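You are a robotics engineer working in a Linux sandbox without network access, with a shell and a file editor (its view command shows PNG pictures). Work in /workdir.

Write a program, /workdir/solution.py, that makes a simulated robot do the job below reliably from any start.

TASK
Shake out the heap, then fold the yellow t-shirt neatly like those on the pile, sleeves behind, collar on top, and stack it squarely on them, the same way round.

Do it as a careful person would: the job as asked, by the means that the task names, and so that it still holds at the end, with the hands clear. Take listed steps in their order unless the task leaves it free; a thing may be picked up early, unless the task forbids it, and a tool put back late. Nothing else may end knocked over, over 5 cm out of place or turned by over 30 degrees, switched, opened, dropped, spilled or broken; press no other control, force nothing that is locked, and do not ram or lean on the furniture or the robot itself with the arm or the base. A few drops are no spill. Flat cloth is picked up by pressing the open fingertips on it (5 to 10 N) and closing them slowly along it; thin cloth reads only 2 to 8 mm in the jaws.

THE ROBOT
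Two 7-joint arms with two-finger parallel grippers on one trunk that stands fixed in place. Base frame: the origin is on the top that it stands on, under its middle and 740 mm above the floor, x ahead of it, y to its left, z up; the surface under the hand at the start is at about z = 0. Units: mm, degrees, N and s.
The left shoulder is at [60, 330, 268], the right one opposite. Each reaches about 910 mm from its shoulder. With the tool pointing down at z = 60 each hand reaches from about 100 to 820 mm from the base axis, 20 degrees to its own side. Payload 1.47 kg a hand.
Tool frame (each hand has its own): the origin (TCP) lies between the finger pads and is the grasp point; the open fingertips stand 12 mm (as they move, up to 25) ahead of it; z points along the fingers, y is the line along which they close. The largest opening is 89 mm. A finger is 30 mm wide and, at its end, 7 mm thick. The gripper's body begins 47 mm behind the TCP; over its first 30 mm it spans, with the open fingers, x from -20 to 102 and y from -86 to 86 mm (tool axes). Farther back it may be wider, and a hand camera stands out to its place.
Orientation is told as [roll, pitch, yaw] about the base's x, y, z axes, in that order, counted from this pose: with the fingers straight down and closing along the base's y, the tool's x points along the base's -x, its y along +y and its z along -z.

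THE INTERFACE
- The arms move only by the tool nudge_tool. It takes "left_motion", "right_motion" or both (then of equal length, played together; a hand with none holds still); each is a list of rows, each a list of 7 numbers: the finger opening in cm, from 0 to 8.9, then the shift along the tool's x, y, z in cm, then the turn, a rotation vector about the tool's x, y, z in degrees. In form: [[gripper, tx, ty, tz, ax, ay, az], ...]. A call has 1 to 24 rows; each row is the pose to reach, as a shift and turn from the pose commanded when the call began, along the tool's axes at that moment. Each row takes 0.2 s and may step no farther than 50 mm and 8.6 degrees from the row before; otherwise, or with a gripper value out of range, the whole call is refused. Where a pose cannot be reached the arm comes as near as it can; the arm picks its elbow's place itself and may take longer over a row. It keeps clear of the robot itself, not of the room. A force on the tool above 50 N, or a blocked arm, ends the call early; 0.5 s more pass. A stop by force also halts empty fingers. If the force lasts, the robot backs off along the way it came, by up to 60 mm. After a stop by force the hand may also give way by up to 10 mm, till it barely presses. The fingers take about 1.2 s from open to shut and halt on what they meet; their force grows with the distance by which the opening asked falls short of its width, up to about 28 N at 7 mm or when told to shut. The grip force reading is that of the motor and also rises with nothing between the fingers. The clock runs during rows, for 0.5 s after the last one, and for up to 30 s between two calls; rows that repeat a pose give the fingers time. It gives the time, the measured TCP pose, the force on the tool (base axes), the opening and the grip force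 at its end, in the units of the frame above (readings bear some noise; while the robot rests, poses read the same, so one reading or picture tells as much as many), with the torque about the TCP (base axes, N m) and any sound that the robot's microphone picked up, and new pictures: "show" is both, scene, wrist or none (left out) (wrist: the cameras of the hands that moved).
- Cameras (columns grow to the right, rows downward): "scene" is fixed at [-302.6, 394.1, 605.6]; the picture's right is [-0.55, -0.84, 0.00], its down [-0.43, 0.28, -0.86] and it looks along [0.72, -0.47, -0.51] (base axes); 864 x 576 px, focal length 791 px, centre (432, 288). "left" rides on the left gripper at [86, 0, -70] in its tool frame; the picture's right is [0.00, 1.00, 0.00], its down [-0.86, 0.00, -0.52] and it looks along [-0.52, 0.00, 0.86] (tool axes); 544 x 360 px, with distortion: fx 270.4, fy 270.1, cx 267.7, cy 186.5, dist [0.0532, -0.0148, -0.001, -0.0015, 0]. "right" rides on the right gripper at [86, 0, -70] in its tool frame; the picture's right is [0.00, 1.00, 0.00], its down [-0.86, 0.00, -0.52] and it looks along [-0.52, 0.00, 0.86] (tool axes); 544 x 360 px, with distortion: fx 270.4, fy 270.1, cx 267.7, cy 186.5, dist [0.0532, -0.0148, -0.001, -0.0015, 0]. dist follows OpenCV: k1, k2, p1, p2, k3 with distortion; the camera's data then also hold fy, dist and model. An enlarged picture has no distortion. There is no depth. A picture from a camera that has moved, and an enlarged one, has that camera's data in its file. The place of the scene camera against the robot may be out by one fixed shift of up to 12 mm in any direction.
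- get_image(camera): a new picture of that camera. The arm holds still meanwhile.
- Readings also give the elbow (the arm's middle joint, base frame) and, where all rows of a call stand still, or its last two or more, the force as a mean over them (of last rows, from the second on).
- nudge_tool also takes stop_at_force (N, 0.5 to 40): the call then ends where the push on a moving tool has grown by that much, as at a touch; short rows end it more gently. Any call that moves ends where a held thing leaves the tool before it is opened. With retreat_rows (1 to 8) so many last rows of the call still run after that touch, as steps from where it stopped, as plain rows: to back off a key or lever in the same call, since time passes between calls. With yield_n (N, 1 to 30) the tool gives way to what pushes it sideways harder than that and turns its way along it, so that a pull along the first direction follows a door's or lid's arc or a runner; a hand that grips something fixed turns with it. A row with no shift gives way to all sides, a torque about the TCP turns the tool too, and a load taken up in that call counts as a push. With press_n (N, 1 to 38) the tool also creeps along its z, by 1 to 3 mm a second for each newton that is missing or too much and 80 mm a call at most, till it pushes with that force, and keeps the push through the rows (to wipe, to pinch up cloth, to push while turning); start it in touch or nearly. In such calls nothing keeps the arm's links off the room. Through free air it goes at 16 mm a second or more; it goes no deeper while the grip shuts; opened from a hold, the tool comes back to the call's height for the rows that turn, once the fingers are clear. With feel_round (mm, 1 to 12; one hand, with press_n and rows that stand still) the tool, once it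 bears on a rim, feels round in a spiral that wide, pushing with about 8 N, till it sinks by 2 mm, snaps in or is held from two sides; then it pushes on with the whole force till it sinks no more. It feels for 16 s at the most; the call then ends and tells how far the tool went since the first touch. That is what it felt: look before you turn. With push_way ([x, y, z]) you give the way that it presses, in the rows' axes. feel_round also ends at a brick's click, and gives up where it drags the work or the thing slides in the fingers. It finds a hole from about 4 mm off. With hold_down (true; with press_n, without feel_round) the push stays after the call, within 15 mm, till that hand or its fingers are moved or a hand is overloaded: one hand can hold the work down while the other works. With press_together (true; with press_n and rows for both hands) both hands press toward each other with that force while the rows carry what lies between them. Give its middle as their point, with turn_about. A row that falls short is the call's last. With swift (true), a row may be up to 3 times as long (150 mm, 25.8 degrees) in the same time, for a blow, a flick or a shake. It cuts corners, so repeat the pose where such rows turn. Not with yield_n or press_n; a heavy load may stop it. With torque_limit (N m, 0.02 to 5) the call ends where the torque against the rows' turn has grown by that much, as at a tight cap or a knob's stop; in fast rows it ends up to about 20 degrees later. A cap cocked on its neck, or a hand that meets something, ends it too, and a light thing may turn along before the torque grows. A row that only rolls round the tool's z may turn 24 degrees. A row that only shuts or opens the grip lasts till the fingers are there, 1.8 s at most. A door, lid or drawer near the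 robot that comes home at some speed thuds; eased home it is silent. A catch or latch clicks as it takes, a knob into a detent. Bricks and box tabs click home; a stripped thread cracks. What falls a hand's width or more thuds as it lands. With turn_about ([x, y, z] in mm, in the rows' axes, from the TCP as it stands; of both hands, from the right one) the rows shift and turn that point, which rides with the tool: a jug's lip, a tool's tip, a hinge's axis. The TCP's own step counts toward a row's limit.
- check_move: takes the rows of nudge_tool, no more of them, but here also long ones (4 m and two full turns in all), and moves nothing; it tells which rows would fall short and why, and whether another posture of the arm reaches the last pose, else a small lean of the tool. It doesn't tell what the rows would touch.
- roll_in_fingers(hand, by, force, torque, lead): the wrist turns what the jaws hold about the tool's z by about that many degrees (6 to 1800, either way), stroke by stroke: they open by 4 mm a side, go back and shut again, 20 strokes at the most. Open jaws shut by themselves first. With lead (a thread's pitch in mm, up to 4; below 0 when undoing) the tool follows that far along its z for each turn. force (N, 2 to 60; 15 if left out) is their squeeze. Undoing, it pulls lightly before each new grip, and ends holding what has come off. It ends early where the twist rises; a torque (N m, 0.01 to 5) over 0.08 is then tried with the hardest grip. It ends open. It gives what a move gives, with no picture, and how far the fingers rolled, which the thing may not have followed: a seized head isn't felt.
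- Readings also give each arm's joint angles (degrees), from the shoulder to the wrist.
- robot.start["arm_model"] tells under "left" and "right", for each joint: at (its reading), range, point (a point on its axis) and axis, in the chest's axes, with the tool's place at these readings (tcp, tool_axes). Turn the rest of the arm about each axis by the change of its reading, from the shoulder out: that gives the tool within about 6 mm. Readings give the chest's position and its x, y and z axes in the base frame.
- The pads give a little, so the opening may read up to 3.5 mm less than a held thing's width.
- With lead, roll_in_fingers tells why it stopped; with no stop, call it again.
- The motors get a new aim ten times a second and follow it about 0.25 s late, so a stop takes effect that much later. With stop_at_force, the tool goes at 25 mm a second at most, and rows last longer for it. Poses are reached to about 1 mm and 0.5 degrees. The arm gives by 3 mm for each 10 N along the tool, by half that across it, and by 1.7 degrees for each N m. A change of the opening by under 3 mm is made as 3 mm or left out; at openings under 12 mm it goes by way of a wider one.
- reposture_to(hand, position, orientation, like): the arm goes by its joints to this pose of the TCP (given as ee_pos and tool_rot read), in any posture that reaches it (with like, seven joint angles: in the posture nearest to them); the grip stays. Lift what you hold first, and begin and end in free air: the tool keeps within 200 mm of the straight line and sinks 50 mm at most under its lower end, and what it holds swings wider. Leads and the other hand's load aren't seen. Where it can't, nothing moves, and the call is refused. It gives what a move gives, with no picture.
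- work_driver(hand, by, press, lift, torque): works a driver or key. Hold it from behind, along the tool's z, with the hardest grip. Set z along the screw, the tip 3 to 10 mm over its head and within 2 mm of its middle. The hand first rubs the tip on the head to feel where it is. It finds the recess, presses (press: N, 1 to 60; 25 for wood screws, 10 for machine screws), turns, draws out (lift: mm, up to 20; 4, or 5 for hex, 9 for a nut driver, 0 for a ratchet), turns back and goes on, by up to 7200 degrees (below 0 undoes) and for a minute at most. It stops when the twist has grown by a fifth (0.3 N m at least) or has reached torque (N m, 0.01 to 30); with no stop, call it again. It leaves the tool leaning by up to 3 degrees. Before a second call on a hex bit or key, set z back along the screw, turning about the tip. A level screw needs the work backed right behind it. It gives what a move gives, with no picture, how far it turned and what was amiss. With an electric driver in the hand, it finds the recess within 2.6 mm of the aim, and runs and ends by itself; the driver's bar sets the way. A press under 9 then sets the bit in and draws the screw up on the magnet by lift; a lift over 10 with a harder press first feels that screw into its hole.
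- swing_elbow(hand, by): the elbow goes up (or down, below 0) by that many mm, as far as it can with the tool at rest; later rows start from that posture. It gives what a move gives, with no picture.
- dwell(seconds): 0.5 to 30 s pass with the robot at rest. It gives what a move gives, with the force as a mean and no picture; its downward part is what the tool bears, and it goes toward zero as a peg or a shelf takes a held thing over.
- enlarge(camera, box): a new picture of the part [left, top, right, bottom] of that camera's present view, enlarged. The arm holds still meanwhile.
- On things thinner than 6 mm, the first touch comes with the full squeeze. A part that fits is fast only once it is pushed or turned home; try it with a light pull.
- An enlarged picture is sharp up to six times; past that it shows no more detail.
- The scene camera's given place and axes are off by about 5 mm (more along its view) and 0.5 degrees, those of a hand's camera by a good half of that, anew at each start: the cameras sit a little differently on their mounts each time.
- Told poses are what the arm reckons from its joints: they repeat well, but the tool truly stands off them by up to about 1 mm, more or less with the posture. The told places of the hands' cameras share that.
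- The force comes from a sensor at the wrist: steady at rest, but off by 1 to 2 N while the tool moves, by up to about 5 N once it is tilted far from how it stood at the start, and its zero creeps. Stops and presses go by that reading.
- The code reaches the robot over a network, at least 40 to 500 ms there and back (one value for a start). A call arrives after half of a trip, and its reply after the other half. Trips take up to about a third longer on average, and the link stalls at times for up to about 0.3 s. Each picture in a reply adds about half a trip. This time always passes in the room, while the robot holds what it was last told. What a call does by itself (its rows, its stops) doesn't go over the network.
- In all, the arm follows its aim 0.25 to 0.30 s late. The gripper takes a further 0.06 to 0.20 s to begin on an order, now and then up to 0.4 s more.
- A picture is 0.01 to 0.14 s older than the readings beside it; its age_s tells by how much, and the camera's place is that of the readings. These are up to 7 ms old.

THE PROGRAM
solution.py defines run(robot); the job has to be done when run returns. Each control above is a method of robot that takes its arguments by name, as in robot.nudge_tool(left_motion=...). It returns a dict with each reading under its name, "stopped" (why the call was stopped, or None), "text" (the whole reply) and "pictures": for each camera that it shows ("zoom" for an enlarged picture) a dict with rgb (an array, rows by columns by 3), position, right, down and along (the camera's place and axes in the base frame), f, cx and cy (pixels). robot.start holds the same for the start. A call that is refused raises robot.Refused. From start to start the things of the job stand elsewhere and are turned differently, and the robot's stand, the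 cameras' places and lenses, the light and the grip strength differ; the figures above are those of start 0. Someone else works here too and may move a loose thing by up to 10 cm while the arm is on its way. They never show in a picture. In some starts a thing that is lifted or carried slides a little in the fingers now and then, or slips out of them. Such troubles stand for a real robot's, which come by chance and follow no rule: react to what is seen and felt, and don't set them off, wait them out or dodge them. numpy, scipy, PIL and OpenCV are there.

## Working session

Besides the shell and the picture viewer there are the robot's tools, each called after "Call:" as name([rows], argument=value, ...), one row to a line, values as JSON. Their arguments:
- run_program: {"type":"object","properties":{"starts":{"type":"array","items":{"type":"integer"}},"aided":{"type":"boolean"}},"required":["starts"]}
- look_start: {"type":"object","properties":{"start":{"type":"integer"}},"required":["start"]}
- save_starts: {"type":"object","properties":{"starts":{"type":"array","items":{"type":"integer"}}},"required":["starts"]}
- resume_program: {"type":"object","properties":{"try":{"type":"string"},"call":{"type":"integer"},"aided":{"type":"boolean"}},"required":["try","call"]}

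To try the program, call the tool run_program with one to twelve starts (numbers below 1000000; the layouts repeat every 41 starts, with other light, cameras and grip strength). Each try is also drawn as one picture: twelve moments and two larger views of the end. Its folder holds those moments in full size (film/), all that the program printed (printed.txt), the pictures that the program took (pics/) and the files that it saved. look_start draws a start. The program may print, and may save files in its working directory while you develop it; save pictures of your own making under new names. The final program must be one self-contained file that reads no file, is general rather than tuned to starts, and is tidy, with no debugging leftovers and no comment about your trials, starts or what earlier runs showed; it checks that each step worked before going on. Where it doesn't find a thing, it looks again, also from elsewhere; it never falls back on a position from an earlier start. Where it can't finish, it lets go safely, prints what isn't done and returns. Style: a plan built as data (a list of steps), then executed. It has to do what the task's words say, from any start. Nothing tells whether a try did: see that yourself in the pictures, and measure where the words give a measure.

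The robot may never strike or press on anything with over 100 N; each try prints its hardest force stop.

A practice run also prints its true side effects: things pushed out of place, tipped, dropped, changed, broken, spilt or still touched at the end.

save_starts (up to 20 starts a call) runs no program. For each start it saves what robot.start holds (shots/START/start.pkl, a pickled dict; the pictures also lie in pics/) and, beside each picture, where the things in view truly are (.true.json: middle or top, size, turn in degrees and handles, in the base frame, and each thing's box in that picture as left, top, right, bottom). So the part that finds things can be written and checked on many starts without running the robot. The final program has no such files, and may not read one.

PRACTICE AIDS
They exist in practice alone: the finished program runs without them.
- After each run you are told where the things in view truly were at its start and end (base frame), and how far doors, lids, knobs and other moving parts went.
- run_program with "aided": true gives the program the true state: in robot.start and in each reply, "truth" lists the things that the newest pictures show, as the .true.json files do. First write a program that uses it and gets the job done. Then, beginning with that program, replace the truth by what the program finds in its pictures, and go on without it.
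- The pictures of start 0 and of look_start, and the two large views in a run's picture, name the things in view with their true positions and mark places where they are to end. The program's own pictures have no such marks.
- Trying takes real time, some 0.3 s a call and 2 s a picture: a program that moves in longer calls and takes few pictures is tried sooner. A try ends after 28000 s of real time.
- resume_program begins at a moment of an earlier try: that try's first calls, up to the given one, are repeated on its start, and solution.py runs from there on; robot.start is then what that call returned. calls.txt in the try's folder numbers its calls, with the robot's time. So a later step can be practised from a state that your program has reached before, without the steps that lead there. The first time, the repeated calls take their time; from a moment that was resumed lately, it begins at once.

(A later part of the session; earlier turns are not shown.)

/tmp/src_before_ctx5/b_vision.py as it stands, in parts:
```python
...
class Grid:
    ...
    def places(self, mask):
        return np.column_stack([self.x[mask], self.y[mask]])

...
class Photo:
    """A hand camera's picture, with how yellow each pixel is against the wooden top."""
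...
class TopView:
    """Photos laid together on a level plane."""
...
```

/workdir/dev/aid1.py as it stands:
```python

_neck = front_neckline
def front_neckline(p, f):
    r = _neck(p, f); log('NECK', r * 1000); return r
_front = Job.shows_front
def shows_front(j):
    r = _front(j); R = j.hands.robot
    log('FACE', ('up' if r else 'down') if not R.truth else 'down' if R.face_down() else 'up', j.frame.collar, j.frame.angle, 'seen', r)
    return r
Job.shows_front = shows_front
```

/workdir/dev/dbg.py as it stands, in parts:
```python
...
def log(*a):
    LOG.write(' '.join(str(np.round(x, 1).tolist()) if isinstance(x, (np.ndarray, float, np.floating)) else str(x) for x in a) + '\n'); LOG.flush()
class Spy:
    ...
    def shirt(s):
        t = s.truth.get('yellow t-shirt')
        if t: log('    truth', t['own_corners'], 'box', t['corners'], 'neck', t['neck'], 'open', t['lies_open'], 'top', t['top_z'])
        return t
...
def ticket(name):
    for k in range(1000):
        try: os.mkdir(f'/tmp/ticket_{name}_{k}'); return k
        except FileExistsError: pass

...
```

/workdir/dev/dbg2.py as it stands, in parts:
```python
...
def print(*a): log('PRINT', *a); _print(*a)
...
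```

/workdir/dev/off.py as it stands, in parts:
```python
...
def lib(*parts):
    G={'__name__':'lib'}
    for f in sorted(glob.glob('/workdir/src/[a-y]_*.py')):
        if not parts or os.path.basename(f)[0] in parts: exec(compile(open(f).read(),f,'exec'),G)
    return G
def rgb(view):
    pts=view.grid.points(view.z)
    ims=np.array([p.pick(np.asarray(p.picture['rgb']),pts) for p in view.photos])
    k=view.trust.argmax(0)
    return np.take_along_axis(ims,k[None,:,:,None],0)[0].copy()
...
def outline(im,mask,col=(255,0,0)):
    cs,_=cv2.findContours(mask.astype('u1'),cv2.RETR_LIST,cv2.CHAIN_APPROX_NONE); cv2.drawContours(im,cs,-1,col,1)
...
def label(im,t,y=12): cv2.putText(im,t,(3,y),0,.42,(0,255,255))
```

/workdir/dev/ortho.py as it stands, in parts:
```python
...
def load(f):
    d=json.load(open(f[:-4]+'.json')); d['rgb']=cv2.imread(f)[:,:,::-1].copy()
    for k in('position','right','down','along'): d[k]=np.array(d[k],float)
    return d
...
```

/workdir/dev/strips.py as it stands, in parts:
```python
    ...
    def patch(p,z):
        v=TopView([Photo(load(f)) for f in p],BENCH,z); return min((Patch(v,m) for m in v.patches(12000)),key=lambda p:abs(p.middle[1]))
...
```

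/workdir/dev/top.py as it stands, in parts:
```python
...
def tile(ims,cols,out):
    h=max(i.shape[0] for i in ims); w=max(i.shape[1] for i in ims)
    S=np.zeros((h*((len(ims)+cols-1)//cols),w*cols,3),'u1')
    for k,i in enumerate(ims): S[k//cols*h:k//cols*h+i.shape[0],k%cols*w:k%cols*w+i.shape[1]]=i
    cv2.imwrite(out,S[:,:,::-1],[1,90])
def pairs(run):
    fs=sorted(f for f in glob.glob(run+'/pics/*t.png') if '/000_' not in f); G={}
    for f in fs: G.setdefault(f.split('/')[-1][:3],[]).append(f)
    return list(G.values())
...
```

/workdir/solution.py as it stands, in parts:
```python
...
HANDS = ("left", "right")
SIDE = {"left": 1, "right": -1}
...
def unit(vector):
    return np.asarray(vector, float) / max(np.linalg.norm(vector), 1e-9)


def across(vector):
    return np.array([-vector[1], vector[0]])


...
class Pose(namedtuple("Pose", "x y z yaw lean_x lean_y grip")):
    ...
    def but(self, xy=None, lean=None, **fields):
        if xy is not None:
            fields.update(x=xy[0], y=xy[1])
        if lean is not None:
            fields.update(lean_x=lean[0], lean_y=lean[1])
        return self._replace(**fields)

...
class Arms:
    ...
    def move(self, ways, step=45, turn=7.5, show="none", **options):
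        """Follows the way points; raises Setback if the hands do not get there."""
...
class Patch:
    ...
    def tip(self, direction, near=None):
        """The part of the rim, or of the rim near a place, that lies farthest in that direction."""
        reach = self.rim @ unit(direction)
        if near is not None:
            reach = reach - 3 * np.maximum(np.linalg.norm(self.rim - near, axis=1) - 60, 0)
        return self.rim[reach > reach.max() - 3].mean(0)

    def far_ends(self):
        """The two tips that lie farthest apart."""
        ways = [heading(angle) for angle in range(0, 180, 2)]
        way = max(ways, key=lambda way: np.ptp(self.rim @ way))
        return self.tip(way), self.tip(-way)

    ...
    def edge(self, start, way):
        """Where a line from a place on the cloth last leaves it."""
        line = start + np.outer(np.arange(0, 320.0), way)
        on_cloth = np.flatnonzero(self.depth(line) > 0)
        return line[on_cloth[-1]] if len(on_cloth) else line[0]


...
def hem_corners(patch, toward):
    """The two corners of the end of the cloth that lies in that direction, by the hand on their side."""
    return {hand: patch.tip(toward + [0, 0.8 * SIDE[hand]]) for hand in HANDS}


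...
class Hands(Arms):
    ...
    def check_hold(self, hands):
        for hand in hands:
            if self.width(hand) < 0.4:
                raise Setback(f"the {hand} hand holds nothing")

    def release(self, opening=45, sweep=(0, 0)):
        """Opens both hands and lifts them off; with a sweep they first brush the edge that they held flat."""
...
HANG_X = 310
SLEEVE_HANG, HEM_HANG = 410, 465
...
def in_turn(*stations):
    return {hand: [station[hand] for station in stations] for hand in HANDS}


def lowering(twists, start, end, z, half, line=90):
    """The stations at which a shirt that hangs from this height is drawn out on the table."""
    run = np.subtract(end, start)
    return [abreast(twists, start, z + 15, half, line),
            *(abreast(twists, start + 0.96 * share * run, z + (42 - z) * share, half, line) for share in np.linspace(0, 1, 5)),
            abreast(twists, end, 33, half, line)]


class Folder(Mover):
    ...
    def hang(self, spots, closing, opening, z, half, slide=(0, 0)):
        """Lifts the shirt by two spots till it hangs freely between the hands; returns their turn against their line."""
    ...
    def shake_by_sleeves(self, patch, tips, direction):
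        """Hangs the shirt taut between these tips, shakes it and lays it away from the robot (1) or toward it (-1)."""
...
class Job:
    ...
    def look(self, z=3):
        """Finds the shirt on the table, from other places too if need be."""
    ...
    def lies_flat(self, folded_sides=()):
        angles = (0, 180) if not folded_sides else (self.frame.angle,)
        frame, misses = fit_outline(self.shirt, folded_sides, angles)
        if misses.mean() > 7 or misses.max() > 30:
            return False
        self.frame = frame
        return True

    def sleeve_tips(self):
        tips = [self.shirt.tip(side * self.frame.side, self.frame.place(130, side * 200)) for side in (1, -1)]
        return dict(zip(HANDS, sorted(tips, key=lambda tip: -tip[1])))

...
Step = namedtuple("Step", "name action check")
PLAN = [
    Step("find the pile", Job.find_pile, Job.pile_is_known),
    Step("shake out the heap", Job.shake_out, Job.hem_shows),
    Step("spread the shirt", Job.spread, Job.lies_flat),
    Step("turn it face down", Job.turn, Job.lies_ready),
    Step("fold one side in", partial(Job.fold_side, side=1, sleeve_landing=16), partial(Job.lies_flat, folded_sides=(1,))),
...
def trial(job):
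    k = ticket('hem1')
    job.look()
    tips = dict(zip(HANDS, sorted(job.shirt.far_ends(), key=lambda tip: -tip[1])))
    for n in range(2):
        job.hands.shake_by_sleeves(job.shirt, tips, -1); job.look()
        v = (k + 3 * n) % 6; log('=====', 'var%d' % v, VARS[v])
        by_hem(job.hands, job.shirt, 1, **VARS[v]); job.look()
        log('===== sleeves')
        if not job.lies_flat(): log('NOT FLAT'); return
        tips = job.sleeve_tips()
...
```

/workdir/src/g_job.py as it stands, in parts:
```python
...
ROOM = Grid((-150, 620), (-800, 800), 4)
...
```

```bash
cd /workdir && cat > dev/hem1.py <<'EOF'

VARS = [dict(inset=15, lean=35, zz=33), dict(inset=15, lean=0, zz=52), dict(inset=15, lean=20, zz=48),
        dict(inset=15, lean=35, zz=50), dict(inset=8, lean=20, zz=40), dict(inset=15, lean=20, zz=65)]
def by_hem(s, patch, direction, inset, lean, zz):
    toward = np.array([direction, 0.0])
    corners = hem_corners(patch, toward)
    hem = unit(corners["left"] - corners["right"])
    inward = across(hem) * -np.sign(across(hem) @ toward)
    spots = {hand: patch.edge(corners[hand] - 22 * SIDE[hand] * hem + 60 * inward, -inward) + inset * inward for hand in HANDS}
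    half = np.linalg.norm(spots["left"] - spots["right"]) / 2
    twists = s.hang(spots, inward, 40, HEM_HANG, half, slide=20 * inward)
    half += 2; z = HEM_HANG; lay = (100, 500 - inset)
    hold = dict(s.pose)
    strokes = [(30, -50), (-30, 30), (30, -50), (-30, 30), (0, 0), (0, 0)]
    s.move({hand: [hold[hand].but(x=HANG_X + ahead, y=SIDE[hand] * half, z=z + up) for ahead, up in strokes] for hand in HANDS}, step=140, swift=True)
    st = lowering(twists, (lay[0], 0), (lay[1], 0), 440, half)
    st[-1] = {h: p.but(z=zz) for h, p in st[-1].items()}
    st[-2] = {h: p.but(z=max(p.z, zz + 6)) for h, p in st[-2].items()}
    for k, share in ((-1, 1), (-2, 1), (-3, 0.5)):
        st[k] = {h: p.but(lean=p.lean - share * lean * toward, x=p.x - share * lean * 0.4 * direction) for h, p in st[k].items()}
    s.move(in_turn(*st), step=35)
    s.check_hold(HANDS)
    s.release()

def trial(job):
    k = ticket('hem1')
    job.look()
    tips = dict(zip(HANDS, sorted(job.shirt.far_ends(), key=lambda tip: -tip[1])))
    for n in range(2):
        job.hands.shake_by_sleeves(job.shirt, tips, -1); job.look()
        v = (k + 3 * n) % 6; log('=====', 'var%d' % v, VARS[v])
        by_hem(job.hands, job.shirt, 1, **VARS[v]); job.look()
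        log('===== sleeves')
        if not job.lies_flat(): log('NOT FLAT'); return
        tips = job.sleeve_tips()
PLAN[:] = [Step('trial', trial, lambda j: True)]
EOF
cat src/[a-y]_*.py dev/dbg.py dev/dbg2.py dev/aid1.py dev/hem1.py > solution.py; rm -rf /tmp/ticket_*; python -c "import ast;ast.parse(open('solution.py').read())"; cat dev/hemview.py; cat dev/stage.py; cat dev/rgbview.py; cat dev/off.py; ls runs | grep ^036
```

```text
import sys,glob; sys.path.insert(0,'/workdir/dev')
from stage import *
cols={}
for r in sys.argv[1:]:
    for n,p in looks(r):
        if n.startswith('var'):
            im,v=picture(p,(440,550,-180,180),1.2); im=np.clip((im.astype(float)-60)*1.9,0,255).astype('u1'); label(im,f'{r[9:]} {n[:4]} {p[0].split("/")[-1][:3]}'); cols.setdefault(n[:4],[]).append(im)
n=max(map(len,cols.values())); z=np.zeros_like(im)
tile([cols[k][i] if i<len(cols[k]) else z for i in range(n) for k in sorted(cols)],len(cols),'/workdir/pics/a.jpg')
# stage.py cols res "step name" k runs... : the k-th look (slice) inside that step, from the log's order
import sys,re; sys.path.insert(0,'/workdir/dev')
from off import *
G=lib(); G.pop('__name__'); globals().update(G)
def looks(r):
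    P=[p for p in pairs(r) if len(p)==2]; out=[]; step='-'; k=0
    for l in open(r+'/log.txt'):
        if l.startswith('====='): step=l[6:].strip()
        if l.startswith('#') and "'show': 'wrist'" in l and '| l ' in l and '| r ' in l and k<len(P): out.append((step,P[k])); k+=1
    return out
def picture(p,W,res,z=5):
    v=TopView([Photo(load(f)) for f in p],Grid(W[:2],W[2:],res),z); pts=v.grid.points(z)
    ims=np.array([ph.pick(np.asarray(ph.picture['rgb']),pts) for ph in v.photos]).astype(float)
    both=(v.trust>0).all(0)
    for im in ims: im*=(np.array([150,135,70])/np.median(im[both&v.cloth],0)) if (both&v.cloth).sum()>50 else 1
    im=np.clip((ims*v.trust[...,None]).sum(0)/np.maximum(v.trust.sum(0),1e-12)[...,None],0,255).astype('u1')
    return im,v
if __name__=='__main__':
    cols=int(sys.argv[1]); res=float(sys.argv[2]); sel=eval('slice(%s)'%sys.argv[4]); ims=[]
    W=[int(x) for x in os.environ.get('WIN','50,560,-250,250').split(',')]
    for r in sys.argv[5:]:
        for s,p in [x for x in looks(r) if re.search(sys.argv[3],x[0])][sel]:
            im,v=picture(p,W,res); label(im,r.split('/')[-1][4:]+' '+p[0].split('/')[-1][:3]); ims.append(im)
    tile(ims,cols,'/workdir/pics/a.jpg')
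# rgbview.py cols width n runs... : the last n one-hand pictures of each run, cropped round the middle
import sys,glob; sys.path.insert(0,'/workdir/dev')
from off import *
G=lib(); globals().update(G)
cols=int(sys.argv[1]); res=float(sys.argv[2]); sel=eval('slice(%s)'%sys.argv[3]); ims=[]
for r in sys.argv[4:]:
    for p in [p for p in pairs(r) if len(p)==1][sel]:
        c=load(p[0]); z=55; o=np.array(c['position']); a=np.array(c['along']); m=(o+a*(z-o[2])/a[2])[:2]
        v=TopView([Photo(c)],Grid(m[0]+np.array([-170,170]),m[1]+np.array([-170,170]),res),z)
        im=rgb(v); im=np.clip(im*(150/np.percentile(im,90)),0,255).astype('u1'); label(im,r.split('/')[-1]+' '+p[0].split('/')[-1][:3]); ims.append(im)
tile(ims,cols,'/workdir/pics/a.jpg')
import sys,glob,json,os
sys.path.insert(0,'/workdir/dev')
from top import load,pairs,tile
import numpy as np,cv2
def lib(*parts):
    G={'__name__':'lib'}
    for f in sorted(glob.glob('/workdir/src/[a-y]_*.py')):
        if not parts or os.path.basename(f)[0] in parts: exec(compile(open(f).read(),f,'exec'),G)
    return G
def rgb(view):
    pts=view.grid.points(view.z)
    ims=np.array([p.pick(np.asarray(p.picture['rgb']),pts) for p in view.photos])
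    k=view.trust.argmax(0)
    return np.take_along_axis(ims,k[None,:,:,None],0)[0].copy()
def px(grid,p): 
    i=(grid.corner-np.asarray(p)[:2])/grid.cell
    return int(round(i[1])),int(round(i[0]))
def outline(im,mask,col=(255,0,0)):
    cs,_=cv2.findContours(mask.astype('u1'),cv2.RETR_LIST,cv2.CHAIN_APPROX_NONE); cv2.drawContours(im,cs,-1,col,1)
def poly(im,grid,P,col=(0,255,255),closed=True):
    cv2.polylines(im,[np.array([px(grid,p) for p in P])],closed,col,1)
def label(im,t,y=12): cv2.putText(im,t,(3,y),0,.42,(0,255,255))
036_start0
036_start1
036_start12
036_start13
036_start14
036_start15
036_start19
036_start2
036_start3
036_start5
036_start6
036_start7
```

Call:
run_program(starts=[0,1,2,3,5,6,7,12,13,14,15,19], aided=true)

```text
start 0: the program ran to its end; ended at 156 s after 59 calls; force stops 0; side effects: none; picture: runs/037_start0/film.png
truly, at the start (base frame, mm): yellow t-shirt middle [227.0, 42.0, 32.0], its own corners (two of the hem, then the upper outer ends) [[223.0, 121.0, 1.0], [232.0, 49.0, 1.0], [129.0, -7.0, 1.0], [304.0, 97.0, 1.0]], the middle of its top edge [205.0, -42.0, 5.0], 20% lying open; folded yellow t-shirt middle [305.0, 506.0, 31.0], turned -88.0 degrees; folded yellow t-shirt middle [315.0, 511.0, 10.0], turned -91.0 degrees
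truly, at the end (base frame, mm): yellow t-shirt middle [292.0, 1.0, 5.0], its own corners (two of the hem, then the upper outer ends) [[512.0, 157.0, 7.0], [513.0, -160.0, 7.0], [203.0, -175.0, 2.0], [203.0, 159.0, 5.0]], the middle of its top edge [93.0, 2.0, 2.0], 93% lying open

start 1: the program ran to its end; ended at 144 s after 58 calls; force stops 0; side effects: none; picture: runs/037_start1/film.png
truly, at the start (base frame, mm): yellow t-shirt middle [209.0, 48.0, 32.0], its own corners (two of the hem, then the upper outer ends) [[213.0, -31.0, 1.0], [204.0, 41.0, 1.0], [307.0, 97.0, 1.0], [132.0, -7.0, 1.0]], the middle of its top edge [231.0, 132.0, 5.0], 21% lying open; folded yellow t-shirt middle [318.0, 484.0, 31.0], turned -64.0 degrees; folded yellow t-shirt middle [325.0, 489.0, 10.0], turned -66.0 degrees
truly, at the end (base frame, mm): yellow t-shirt middle [288.0, 4.0, 5.0], its own corners (two of the hem, then the upper outer ends) [[506.0, -159.0, 4.0], [513.0, 161.0, 5.0], [195.0, 174.0, 4.0], [189.0, -172.0, 1.0]], the middle of its top edge [90.0, 6.0, 2.0], 95% lying open

start 2: the program ran to its end; ended at 130 s after 55 calls; force stops 0; side effects: none; picture: runs/037_start2/film.png
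truly, at the start (base frame, mm): yellow t-shirt middle [209.0, 48.0, 32.0], its own corners (two of the hem, then the upper outer ends) [[213.0, -31.0, 1.0], [204.0, 41.0, 1.0], [307.0, 98.0, 1.0], [132.0, -7.0, 1.0]], the middle of its top edge [231.0, 132.0, 5.0], 21% lying open; folded yellow t-shirt middle [351.0, 521.0, 31.0], turned -123.0 degrees; folded yellow t-shirt middle [359.0, 523.0, 10.0], turned -126.0 degrees
truly, at the end (base frame, mm): yellow t-shirt middle [291.0, -8.0, 5.0], its own corners (two of the hem, then the upper outer ends) [[521.0, -162.0, 5.0], [509.0, 156.0, 11.0], [194.0, 161.0, 1.0], [220.0, -177.0, 1.0]], the middle of its top edge [91.0, -17.0, 2.0], 93% lying open

start 3: the program ran to its end; ended at 135 s after 59 calls; force stops 0; side effects: none; picture: runs/037_start3/film.png
truly, at the start (base frame, mm): yellow t-shirt middle [227.0, 42.0, 32.0], its own corners (two of the hem, then the upper outer ends) [[223.0, 121.0, 1.0], [232.0, 49.0, 1.0], [129.0, -7.0, 1.0], [304.0, 97.0, 1.0]], the middle of its top edge [205.0, -42.0, 5.0], 20% lying open; folded yellow t-shirt middle [350.0, 562.0, 31.0], turned -105.0 degrees; folded yellow t-shirt middle [359.0, 562.0, 10.0], turned -107.0 degrees
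truly, at the end (base frame, mm): yellow t-shirt middle [299.0, -12.0, 4.0], its own corners (two of the hem, then the upper outer ends) [[515.0, 161.0, 2.0], [510.0, -151.0, 2.0], [220.0, -170.0, 6.0], [192.0, 149.0, 6.0]], the middle of its top edge [99.0, -25.0, 3.0], 95% lying open

start 5: the program ran to its end; ended at 127 s after 59 calls; force stops 0; side effects: none; picture: runs/037_start5/film.png
truly, at the start (base frame, mm): yellow t-shirt middle [209.0, 48.0, 32.0], its own corners (two of the hem, then the upper outer ends) [[213.0, -31.0, 1.0], [204.0, 41.0, 1.0], [307.0, 97.0, 1.0], [132.0, -7.0, 1.0]], the middle of its top edge [231.0, 132.0, 5.0], 21% lying open
truly, at the end (base frame, mm): yellow t-shirt middle [292.0, -4.0, 5.0], its own corners (two of the hem, then the upper outer ends) [[510.0, -162.0, 2.0], [509.0, 152.0, 10.0], [194.0, 161.0, 7.0], [220.0, -158.0, 1.0]], the middle of its top edge [92.0, -7.0, 2.0], 91% lying open

start 6: the program ran to its end; ended at 150 s after 60 calls; force stops 0; side effects: none; picture: runs/037_start6/film.png
truly, at the start (base frame, mm): yellow t-shirt middle [227.0, 42.0, 32.0], its own corners (two of the hem, then the upper outer ends) [[223.0, 121.0, 1.0], [232.0, 49.0, 1.0], [129.0, -7.0, 1.0], [304.0, 97.0, 1.0]], the middle of its top edge [205.0, -42.0, 5.0], 20% lying open; folded yellow t-shirt middle [288.0, 511.0, 31.0], turned -63.0 degrees; folded yellow t-shirt middle [295.0, 516.0, 10.0], turned -66.0 degrees
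truly, at the end (base frame, mm): yellow t-shirt middle [302.0, 15.0, 5.0], its own corners (two of the hem, then the upper outer ends) [[507.0, 160.0, 2.0], [512.0, -154.0, 7.0], [206.0, -151.0, 7.0], [237.0, 180.0, 9.0]], the middle of its top edge [103.0, 27.0, 2.0], 90% lying open

start 7: the program ran to its end; ended at 134 s after 58 calls; force stops 0; side effects: none; picture: runs/037_start7/film.png
truly, at the start (base frame, mm): yellow t-shirt middle [209.0, 48.0, 32.0], its own corners (two of the hem, then the upper outer ends) [[213.0, -31.0, 1.0], [204.0, 41.0, 1.0], [307.0, 98.0, 1.0], [132.0, -7.0, 1.0]], the middle of its top edge [231.0, 132.0, 5.0], 21% lying open; folded yellow t-shirt middle [279.0, 479.0, 31.0], turned -108.0 degrees
truly, at the end (base frame, mm): yellow t-shirt middle [295.0, 14.0, 5.0], its own corners (two of the hem, then the upper outer ends) [[504.0, -158.0, 2.0], [506.0, 160.0, 2.0], [208.0, 178.0, 1.0], [214.0, -179.0, 6.0]], the middle of its top edge [94.0, 25.0, 3.0], 92% lying open

start 12: the program ran to its end; ended at 133 s after 59 calls; force stops 0; side effects: none; picture: runs/037_start12/film.png
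truly, at the start (base frame, mm): yellow t-shirt middle [227.0, 42.0, 32.0], its own corners (two of the hem, then the upper outer ends) [[223.0, 121.0, 1.0], [232.0, 49.0, 1.0], [129.0, -7.0, 1.0], [304.0, 97.0, 1.0]], the middle of its top edge [205.0, -42.0, 5.0], 20% lying open; folded yellow t-shirt middle [386.0, 494.0, 31.0], turned -123.0 degrees; folded yellow t-shirt middle [394.0, 496.0, 10.0], turned -125.0 degrees
truly, at the end (base frame, mm): yellow t-shirt middle [300.0, 12.0, 4.0], its own corners (two of the hem, then the upper outer ends) [[531.0, 166.0, 4.0], [517.0, -156.0, 5.0], [197.0, -162.0, 1.0], [219.0, 168.0, 7.0]], the middle of its top edge [100.0, 19.0, 3.0], 96% lying open

start 13: the program ran to its end; ended at 141 s after 57 calls; force stops 0; side effects: none; picture: runs/037_start13/film.png
truly, at the start (base frame, mm): yellow t-shirt middle [227.0, 42.0, 32.0], its own corners (two of the hem, then the upper outer ends) [[223.0, 121.0, 1.0], [232.0, 49.0, 1.0], [129.0, -7.0, 1.0], [304.0, 97.0, 1.0]], the middle of its top edge [205.0, -42.0, 5.0], 20% lying open; folded yellow t-shirt middle [341.0, 509.0, 31.0], turned -112.0 degrees; folded yellow t-shirt middle [350.0, 513.0, 10.0], turned -115.0 degrees
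truly, at the end (base frame, mm): yellow t-shirt middle [295.0, 1.0, 5.0], its own corners (two of the hem, then the upper outer ends) [[513.0, 162.0, 6.0], [519.0, -158.0, 5.0], [217.0, -171.0, 7.0], [194.0, 161.0, 6.0]], the middle of its top edge [97.0, 1.0, 2.0], 94% lying open

start 14: the program ran to its end; ended at 133 s after 59 calls; force stops 0; side effects: none; picture: runs/037_start14/film.png
truly, at the start (base frame, mm): yellow t-shirt middle [209.0, 48.0, 32.0], its own corners (two of the hem, then the upper outer ends) [[213.0, -31.0, 1.0], [204.0, 41.0, 1.0], [307.0, 98.0, 1.0], [132.0, -7.0, 1.0]], the middle of its top edge [231.0, 132.0, 5.0], 21% lying open; folded yellow t-shirt middle [298.0, 502.0, 31.0], turned -90.0 degrees; folded yellow t-shirt middle [308.0, 505.0, 10.0], turned -92.0 degrees
truly, at the end (base frame, mm): yellow t-shirt middle [287.0, 3.0, 5.0], its own corners (two of the hem, then the upper outer ends) [[507.0, -155.0, 2.0], [503.0, 162.0, 4.0], [195.0, 173.0, 9.0], [201.0, -166.0, 4.0]], the middle of its top edge [90.0, -1.0, 2.0], 92% lying open

start 15: the program ran to its end; ended at 135 s after 57 calls; force stops 0; side effects: none; picture: runs/037_start15/film.png
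truly, at the start (base frame, mm): yellow t-shirt middle [209.0, 48.0, 32.0], its own corners (two of the hem, then the upper outer ends) [[213.0, -31.0, 1.0], [204.0, 41.0, 1.0], [307.0, 97.0, 1.0], [132.0, -7.0, 1.0]], the middle of its top edge [231.0, 132.0, 5.0], 21% lying open; folded yellow t-shirt middle [366.0, 510.0, 31.0], turned -111.0 degrees; folded yellow t-shirt middle [375.0, 514.0, 10.0], turned -113.0 degrees
truly, at the end (base frame, mm): yellow t-shirt middle [298.0, 1.0, 5.0], its own corners (two of the hem, then the upper outer ends) [[517.0, -160.0, 2.0], [520.0, 158.0, 10.0], [196.0, 171.0, 1.0], [218.0, -169.0, 13.0]], the middle of its top edge [100.0, 0.0, 6.0], 91% lying open

start 19: the program ran to its end; ended at 144 s after 59 calls; force stops 0; side effects: none; picture: runs/037_start19/film.png
truly, at the start (base frame, mm): yellow t-shirt middle [227.0, 42.0, 32.0], its own corners (two of the hem, then the upper outer ends) [[223.0, 121.0, 1.0], [232.0, 49.0, 1.0], [129.0, -7.0, 1.0], [304.0, 97.0, 1.0]], the middle of its top edge [205.0, -42.0, 5.0], 20% lying open; folded yellow t-shirt middle [361.0, 521.0, 31.0], turned -86.0 degrees; folded yellow t-shirt middle [373.0, 528.0, 10.0], turned -89.0 degrees
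truly, at the end (base frame, mm): yellow t-shirt middle [292.0, 0.0, 5.0], its own corners (two of the hem, then the upper outer ends) [[517.0, 162.0, 4.0], [519.0, -157.0, 11.0], [209.0, -171.0, 9.0], [203.0, 193.0, 2.0]], the middle of its top edge [93.0, -3.0, 2.0], 95% lying open
```

```bash
cd /workdir && python dev/hemview.py runs/037_* && grep -h -A0 "NOT FLAT\|PRINT\|Error" runs/037_*/log.txt; python - <<'EOF'
import glob,re
out={}
for r in sorted(glob.glob('/workdir/runs/037_*')):
    v=None
    for l in open(r+'/log.txt'):
        if l.startswith('===== var'): v=l[6:10]
        elif l.startswith('====='): v=None
        if v and 'truth' in l and 'box' in l:
            c=eval(l.split('truth')[1].split('box')[0]); neck=eval(l.split('neck')[1].split('open')[0]); top=l.split('top')[1].strip()
            out.setdefault(v,[]).append((r[-7:],c[0],c[1],round((c[0][0]+c[1][0])/2-neck[0]),top))
for v in sorted(out):
    for x in out[v]: print(v,*x)
EOF
```

```text
var0 _start0 [512.0, 157.0, 7.0] [513.0, -160.0, 7.0] 420 31.0
var0 start12 [496.0, 141.0, 2.0] [517.0, -155.0, 9.0] 398 34.0
var0 start14 [507.0, -155.0, 2.0] [503.0, 162.0, 4.0] 415 36.0
var0 start19 [519.0, 154.0, 2.0] [510.0, -152.0, 7.0] 404 33.0
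var1 start13 [497.0, 156.0, 2.0] [515.0, -158.0, 6.0] 396 33.0
var1 _start2 [506.0, -163.0, 2.0] [505.0, 152.0, 10.0] 394 35.0
var1 _start5 [510.0, -162.0, 2.0] [509.0, 152.0, 10.0] 418 28.0
var1 _start6 [507.0, 160.0, 2.0] [512.0, -154.0, 7.0] 406 26.0
var2 _start1 [506.0, -159.0, 4.0] [513.0, 161.0, 5.0] 420 28.0
var2 start15 [513.0, -160.0, 4.0] [515.0, 157.0, 10.0] 424 36.0
var2 _start3 [513.0, 141.0, 2.0] [517.0, -158.0, 3.0] 408 26.0
var2 _start7 [504.0, -158.0, 2.0] [506.0, 160.0, 2.0] 411 26.0
var3 _start0 [507.0, 159.0, 1.0] [521.0, -160.0, 5.0] 405 37.0
var3 start12 [531.0, 166.0, 4.0] [517.0, -156.0, 5.0] 424 27.0
var3 start14 [502.0, -150.0, 15.0] [517.0, 154.0, 12.0] 416 33.0
var3 start19 [517.0, 162.0, 4.0] [519.0, -157.0, 11.0] 425 33.0
var4 start13 [513.0, 162.0, 6.0] [519.0, -158.0, 5.0] 419 34.0
var4 _start2 [521.0, -162.0, 5.0] [509.0, 156.0, 11.0] 424 33.0
var4 _start5 [507.0, -158.0, 8.0] [508.0, 146.0, 10.0] 410 33.0
var4 _start6 [516.0, 134.0, 3.0] [514.0, -152.0, 13.0] 407 29.0
var5 _start1 [515.0, -158.0, 2.0] [523.0, 154.0, 10.0] 425 34.0
var5 start15 [517.0, -160.0, 2.0] [520.0, 158.0, 10.0] 418 29.0
var5 _start3 [515.0, 161.0, 2.0] [510.0, -151.0, 2.0] 414 24.0
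var5 _start7 [519.0, -159.0, 2.0] [511.0, 156.0, 2.0] 415 34.0
```

View /workdir/pics/a.jpg

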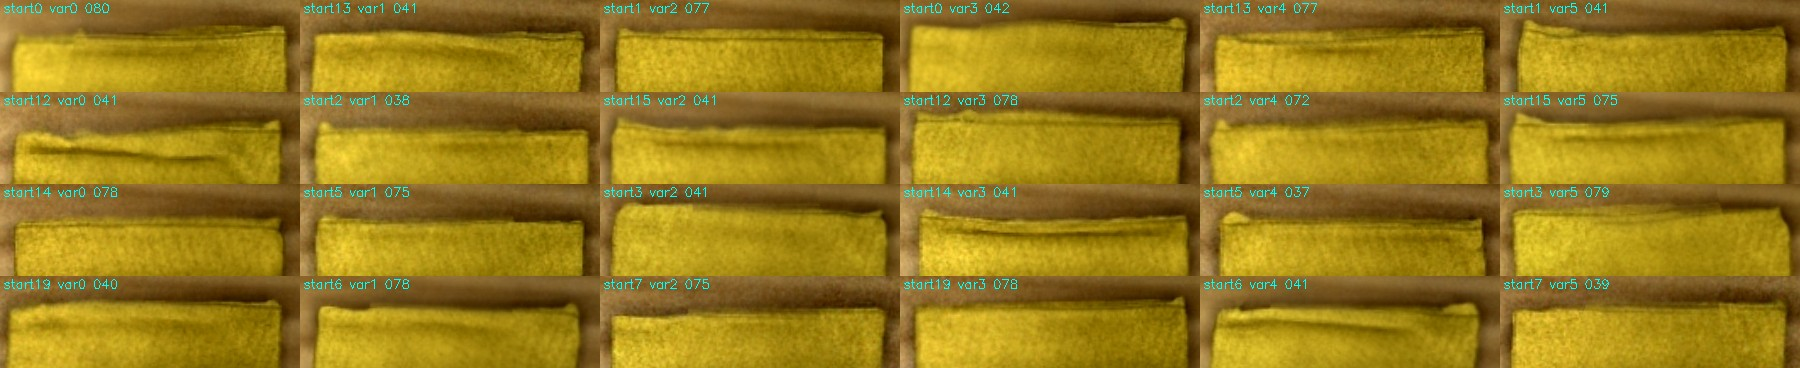

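```bash
cd /workdir
cat dev/roomview.py; cat dev/pilecases.sh; cat dev/sim.py; cat dev/simall.sh; cat dev/fake.py; cat dev/ends.py; cat dev/only_pile.py; ls dev/*pile* dev/t?.py; ls runs | sed 's/_.*//' | uniq | tail -12
```

```text
# roomview.py runs... : all one-hand pictures and the first pair of a run, laid on the table plane
import sys; sys.path.insert(0,'/workdir/dev')
from off import *
G=lib(); G.pop('__name__'); globals().update(G)
ims=[]
for r in sys.argv[1:]:
    P=pairs(r); fs=P[0]+[p[0] for p in P if len(p)==1]
    s=np.sign(load(fs[2])['position'][1])
    g=Grid((-300,700),(-100,1000) if s>0 else (-1000,100),2.2)
    v=TopView([Photo(load(f)) for f in fs],g,0); im=rgb(v); im[~v.seen]=0
    for x in range(-200,700,100): poly(im,g,[(x,-1000),(x,1000)],(90,90,90)); cv2.putText(im,str(x),(2,px(g,(x,0))[1]),0,.35,(0,255,255))
    for y in range(-1000,1000,100): poly(im,g,[(-300,y),(700,y)],(90,90,90)); cv2.putText(im,str(y),(px(g,(0,y))[0],450),0,.35,(0,255,255))
    label(im,r); ims.append(im)
tile(ims,3,'/workdir/pics/a.jpg')
PILE=1 CASES="4 151,-535,9 up;8 66,-511,8 down;9 176,-593,17 up;8 134,-532,-27 down;8 83,-531,-18 down;8 176,-490,30 down;8 60,-560,33 down;8 60,-560,-33 down;8 75,-513,-9 down;8 97,-579,-13 down;1 276,474,162 down;1 279,573,214 down;1 279,480,214 down;1 279,480,147 down;1 390,573,214 down;1 390,573,147 down" PAT='why|PRINT|FAILED|room (-|[0-9] )|Error|PUSH' W=170 bash dev/simall.sh | uniq | head -${N:-90}
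# sim.py START "x,y,angle" up|down : the whole plan on the kinematic stand-in, with drawn shapes for the shirt
import sys,os,glob,time; sys.path.insert(0,'/workdir/dev')
from fake import *
st=int(sys.argv[1]); x,y,a=eval(sys.argv[2]); S=NS(up=sys.argv[3]=='up',poly=None)
os.makedirs(f'/tmp/f_start{st}',exist_ok=True); os.chdir(f'/tmp/f_start{st}'); open('log.txt','w')
G={'__name__':'sol'}; Fake.G=G
for f in sorted(glob.glob('/workdir/src/[a-y]_*.py')): exec(compile(open(f).read(),f,'exec'),G)
Job,Folder,Frame,Patch,Block,heading=(G[k] for k in 'Job Folder Frame Patch Block heading'.split())
S.pile=Block(np.array([x,y],float),a,215,174)
HALF=[(11,0),(0,58),(36,143),(135,205),(190,180),(185,161),(425,161)]
def shirt(F,folded=()):
    sides=[[(u,s*v) for u,v in ([(11,0),(0,58),(14,92),(425,92)] if s in folded else HALF)] for s in (1,-1)]
    S.F=F; S.folded=folded; return F.place(*np.array(sides[0]+sides[1][::-1],float).T)
def box(x0,x1,y0,y1): return np.array([(x0,y0),(x1,y0),(x1,y1),(x0,y1)],float)
S.poly=Frame((230,40 if y>0 else -10),30).place(*np.array([(-115,0),(-50,75),(50,75),(115,0),(50,-75),(-50,-75)],float).T)
def after(name,f):
    o=getattr(Folder,name)
    def g(s,*a,**k): r=o(s,*a,**k); f(r,*a,**k); return r
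    setattr(Folder,name,g)
def sl(r,p,tips,d):
    S.poly=box(215,505,-160,160) if d>0 else box(155,440,-160,160)
    if hasattr(S,'F'): S.up=False
after('shake_by_sleeves',sl)
after('shake_by_hem',lambda r,p,d,**k:setattr(S,'poly',shirt(Frame((530,0),180) if d<0 else Frame((85,0),0))))
def tq(r,p,tips):
    a,b=sorted(r.values(),key=lambda p:p[0]); s=-np.sign(a[1]); S.poly=np.array([a+[-24,-10*s],b+[24,-10*s],b+[-10,200*s],a+[10,200*s]])
after('turn_by_sleeves',tq)
def fo(r,fl,way,surface,draw=0):
    c=fl[0].crease-draw*way+13*way
    if abs(way[1])>.7: S.poly=shirt(S.F,S.folded+(int(np.sign(-way@S.F.side)),))
    else: S.poly=box(c[0]-224,c[0],-92,92)
after('fold',fo)
after('push',lambda r,*a:r and setattr(S,'pile',r._replace(length=215,width=174)))
class View:
    def __init__(s,photos,grid,z=3): s.grid=grid; s.photos=photos
    def patches(s,least):
        b=S.pile; ms=[s.grid.fill(S.poly),s.grid.fill(b.place(np.array([-1,1,1,-1])*b.length/2,np.array([-1,-1,1,1])*b.width/2))]
        return [m for m in ms if m.sum()*s.grid.cell**2>least]
G['TopView']=View; G['Photo']=lambda p:p
G['collar_lines']=lambda p,b:[3,1] if abs(G['wrap'](b.angle-S.pile.angle))<90 else [1,3]
Job.shows_front=lambda j:S.up
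for f in ('dbg','dbg2'): exec(compile(open(f'/workdir/dev/{f}.py').read(),f,'exec'),G)
if 'PILE' in os.environ: G['PLAN'][:]=[s for s in G['PLAN'] if 'pile' in s.name]
G['Spy'].shirt=lambda s:None
G['run'](Fake(st,[pairs('/workdir/runs/011_start4')[1]]))
cd /workdir
CASES=${CASES:-"4 151,-535,9 up;8 66,-511,8 down;9 176,-593,17 up;0 305,506,182 up;1 279,573,214 down;2 386,479,147 down"}
IFS=';'; for c in $CASES; do IFS=' '; set -- $c; python dev/sim.py $1 $2 $3 >/dev/null; echo "--- $c"; grep -E "$PAT" /tmp/f_start$1/log.txt | cut -c1-${W:-200}; done
# kinematic stand-in for the robot: catches Python errors and row-limit violations before a real try
import sys,os,pickle,glob,json
sys.path.insert(0,'/workdir/dev')
from top import load,pairs
import numpy as np
from scipy.spatial.transform import Rotation as Rot
R0=np.diag([-1.,1,-1])
from types import SimpleNamespace as NS
class Fake:
    class Refused(Exception): pass
    def __init__(s,start,looks):
        s.start=pickle.load(open(f'/workdir/shots/{start}/start.pkl','rb')); s.d=dict(s.start); s.looks=looks; s.k=0
        s.d['truth']=s.start['truth']=json.load(open(os.environ.get('TRUTH','/workdir/shots/3/pics/000_scene.true.json'))); s.d['time']=0
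        if not isinstance(s.d['truth'],list): s.d['truth']=s.start['truth']=s.d['truth']['things']
    def check_move(s,**k):
        for h in('left','right'): assert len(k.get(h+'_motion',[]))<=24
        return {'text':'every row is in reach'}
    def nudge_tool(s,show='none',**k):
        d=s.d=dict(s.d); d['stopped']=None; d['text']=''; lim=3 if k.get('swift') else 1
        hs=[h for h in('left','right') if h+'_motion' in k]
        assert len({len(k[h+'_motion']) for h in hs})==1
        for h in hs:
            r=np.array(k[h+'_motion']); assert 1<=len(r)<=24,len(r); assert r[:,0].min()>=0 and r[:,0].max()<=8.9
            assert np.linalg.norm(np.diff(np.vstack([[0,0,0],r[:,1:4]]),axis=0),axis=1).max()<=5*lim
            q=Rot.from_rotvec(np.vstack([[0,0,0],r[:,4:]]),degrees=True); assert np.degrees((q[:-1].inv()*q[1:]).magnitude()).max()<=8.6*lim
            e=r[len(r)//2] if 'stop_at_force' in k else r[-1]
            if 'stop_at_force' in k: d['stopped']='force'
            R=Rot.from_euler('xyz',d[h+'_tool_rot'],degrees=True).as_matrix()@R0
            p0=np.array(d[h+'_ee_pos']); d[h+'_ee_pos']=(np.array(d[h+'_ee_pos'])+R@e[1:4]*10).tolist()
            d[h+'_tool_rot']=Rot.from_matrix(R@Rot.from_rotvec(e[4:],degrees=True).as_matrix()@R0).as_euler('xyz',degrees=True).tolist(); d[h+'_width']=max(4,e[0]*10)
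            arm=s.G['Arm'](s.start['arm_model'][h],s.start['chest position']); tr=[]
            for e in r[:len(r)//2+1] if 'stop_at_force' in k else r: tr.append(NS(place=p0+R@e[1:4]*10,axes=R@Rot.from_rotvec(e[4:],degrees=True).as_matrix(),grip=0))
            q,b,_=arm.follow(np.array(d[h+'_joint angles']),tr); d[h+'_joint angles']=q.tolist(); d[h+'_elbow']=b[-1,-1].tolist()
        d['time']=round(d['time']+.2*len(r)+.7,1)
        if show!='none':
            P=s.looks[min(s.k,len(s.looks)-1)]; s.k+=len(hs)==2
            d['pictures']={('left' if 'left' in f else 'right'):load(f) for f in P}
        return d
    def reposture_to(s,hand,position,orientation,like):
        d=s.d=dict(s.d); arm=s.G['Arm'](s.start['arm_model'][hand],s.start['chest position'])
        q,b,_=arm.follow(np.array(like),[NS(place=np.array(position),axes=Rot.from_euler('xyz',orientation,degrees=True).as_matrix()@R0,grip=0)]*4)
        d[hand+'_joint angles']=q.tolist(); d[hand+'_elbow']=b[-1,-1].tolist(); d[hand+'_ee_pos']=list(position); d[hand+'_tool_rot']=list(orientation); return d
    def swing_elbow(s,hand,by):
        d=s.d=dict(s.d); arm=s.G['Arm'](s.start['arm_model'][hand],s.start['chest position'])
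        q=arm.elbow_raised(np.array(d[hand+'_joint angles'])); d[hand+'_joint angles']=q.tolist(); d[hand+'_elbow']=arm.chain(q)[2][3].tolist(); return d
    def enlarge(s,**k): return dict(s.d,pictures={'zoom':s.d['pictures']['left']})
    def get_image(s,**k): return s.d
    def dwell(s,**k): return s.d
if __name__=='__main__':
    st=int(sys.argv[1]); looks=[pairs('/workdir/runs/'+a.split(':')[0])[int(i)] for a in sys.argv[2:] for i in a.split(':')[1].split(',')]
    os.makedirs(f'/tmp/f_start{st}',exist_ok=True); os.chdir(f'/tmp/f_start{st}'); open('log.txt','w')
    G={'__name__':'sol'}; exec(compile(open('/workdir/solution.py').read(),'/workdir/solution.py','exec'),G); Fake.G=G; G['run'](Fake(st,looks))
# ends.py runs... : the packet's true corners in the frame of the pile's top shirt (u from its collar edge -114.5 .. fold +114.5)
import sys,re,numpy as np
for r in sys.argv[1:]:
    piles=None; step=''; out=[]
    for l in open(r+'/log.txt'):
        if l.startswith('====='): step=l[6:].strip()
        if l.startswith('BLOCK') and step=='fold it in half': pk=l.strip()[6:]
        if l.startswith('    piles'): piles=eval(l[10:].replace('np.float64',''))
        if l.startswith('    truth') and piles and ('stack' in step or 'back' in step):
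            m=re.match(r'    truth (.*) box (.*) neck (.*) open (\S+) top (\S+)',l); own,box,neck=[np.array(eval(m[k])) for k in (1,2,3)]
            if float(m[5])<55: continue
            c,a=piles[0]; a=np.radians(a); R=np.array([[np.cos(a),np.sin(a)],[-np.sin(a),np.cos(a)]]); loc=lambda p:(p[...,:2]-c[:2])@R.T
            b=loc(box); b=b[np.lexsort((b[:,1],b[:,0]>0))]; n=loc(neck)
            low='' if len(piles)<2 else f' low {np.round(loc(np.array(piles[1][0]))).astype(int).tolist()} {piles[1][1]-piles[0][1]:.0f}'
            out.append(f"   {step[:5]:5} collar end {np.round(b[:2]).astype(int).tolist()} fold end {np.round(b[2:]).astype(int).tolist()} neck {np.round(n).astype(int).tolist()} z{neck[2]:.0f} top {m[5]}{low}")
    print(r[5:],'packet',locals().get('pk')); print('\n'.join(out[:1]+out[-1:]))

PLAN[:] = [s for s in PLAN if 'pile' in s.name]
Job.push_pile_back = lambda j: j.push_pile(j.home, PILE_TOP + 1, 22, 10)
PLAN[-1] = announce(Step('push the pile back', Job.push_pile_back, Job.pile_is_back))
STAGE = (345, 272)
dev/only_pile.py
dev/pilecases.sh
dev/pilelog.sh
dev/t1.py
dev/t2.py
dev/t3.py
dev/t4.py
026
027
028
029
030
031
032
033
034
035
036
037
```

```bash
cd /workdir && python dev/roomview.py runs/035_start{0,7,5,4,8,9} 2>&1 | tail -3; ls runs | grep ^035; python - <<'EOF'
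import glob,json
for s in range(31):
    f=glob.glob(f'/workdir/shots/{s}/pics/000_scene.true.json')
    if not f: continue
    t=json.load(open(f[0])); t=t if isinstance(t,list) else t['things']
    p=sorted([x for x in t if x['name'].startswith('folded')],key=lambda x:-x['centre'][2])
    print(s,[(x['centre'][:2],round(x['yaw']-90)) for x in p], end=' | ')
    if s%3==2: print()
EOF
```

```text
035_start0
035_start12
035_start16
035_start21
035_start26
035_start29
035_start3
035_start4
035_start5
035_start7
035_start8
035_start9
0 [([305.0, 506.0], -178), ([315.0, 511.0], -181)] | 1 [([318.0, 484.0], -154), ([325.0, 489.0], -156)] | 2 [([351.0, 521.0], -213), ([359.0, 523.0], -216)] | 
3 [([350.0, 562.0], -195), ([359.0, 562.0], -197)] | 4 [] | 5 [] | 
6 [([288.0, 511.0], -153), ([295.0, 516.0], -156)] | 7 [([279.0, 479.0], -198)] | 8 [] | 
9 [] | 10 [] | 11 [] | 
12 [([386.0, 494.0], -213), ([394.0, 496.0], -215)] | 13 [([341.0, 509.0], -202), ([350.0, 513.0], -205)] | 14 [([298.0, 502.0], -180), ([308.0, 505.0], -182)] | 
15 [([366.0, 510.0], -201), ([375.0, 514.0], -203)] | 16 [] | 17 [([176.0, -502.0], 4), ([163.0, -509.0], 1)] | 
18 [] | 19 [([361.0, 521.0], -176), ([373.0, 528.0], -179)] | 20 [([368.0, 482.0], -175), ([380.0, 490.0], -177)] | 
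21 [([289.0, 501.0], -207), ([298.0, 505.0], -210)] | 22 [([348.0, 547.0], -204)] | 23 [] | 
24 [([302.0, 549.0], -166), ([312.0, 561.0], -169)] | 25 [([311.0, 483.0], -162), ([320.0, 494.0], -164)] | 26 [] | 
27 [] | 28 [] | 29 [] | 
30 [] | 
```

View /workdir/pics/a.jpg

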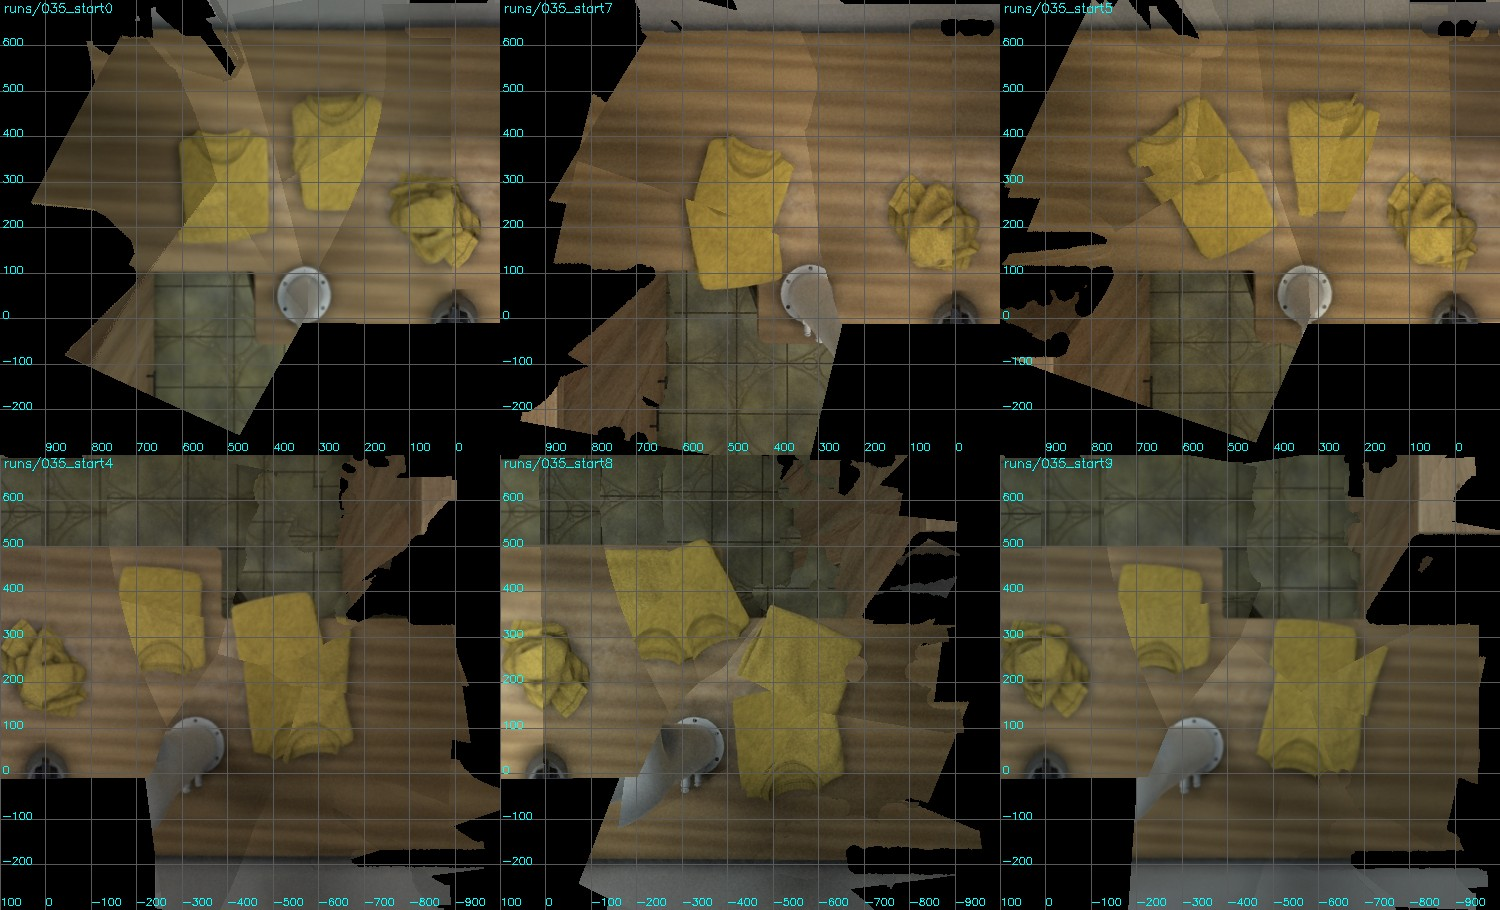

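```bash
cd /workdir && cat > dev/lane.py <<'EOF'
import sys; sys.path.insert(0,'/workdir/dev')
from off import *
G=lib(); G.pop('__name__'); globals().update(G)
ims=[]
for r in sys.argv[1:]:
    P=pairs(r); fs=P[0]; s=np.sign(load([p[0] for p in P if len(p)==1][0])['position'][1])
    v=TopView([Photo(load(f)) for f in fs],ROOM,0)
    floor=ndimage.binary_opening(v.seen&(v.green>0.12)&~ndimage.binary_dilation(v.cloth,iterations=3),iterations=3)
    im=rgb(v); im[~v.seen]=0; outline(im,floor); outline(im,v.cloth,(0,0,255))
    pl=ROOM.places(floor&(np.abs(ROOM.y*s-500)<60)&(ROOM.x>200))
    print(r,s,np.percentile(pl[:,0],3) if len(pl) else None,len(pl))
    label(im,r); ims.append(im)
tile(ims,4,'/workdir/pics/a.jpg')
EOF
python dev/lane.py runs/035_* runs/033_*
```

```text
runs/035_start0 1.0 None 0
runs/035_start12 1.0 None 0
runs/035_start16 -1.0 None 0
runs/035_start21 1.0 None 0
runs/035_start26 -1.0 None 0
runs/035_start29 -1.0 None 0
runs/035_start3 1.0 None 0
runs/035_start4 -1.0 None 0
runs/035_start5 1.0 None 0
runs/035_start7 1.0 None 0
runs/035_start8 -1.0 None 0
runs/035_start9 -1.0 None 0
runs/033_start11 -1.0 None 0
runs/033_start12 1.0 None 0
runs/033_start16 -1.0 None 0
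runs/033_start17 -1.0 None 0
runs/033_start18 -1.0 None 0
runs/033_start24 1.0 None 0
runs/033_start26 -1.0 None 0
runs/033_start4 -1.0 None 0
runs/033_start5 1.0 None 0
runs/033_start7 1.0 None 0
runs/033_start8 -1.0 None 0
runs/033_start9 -1.0 None 0
```

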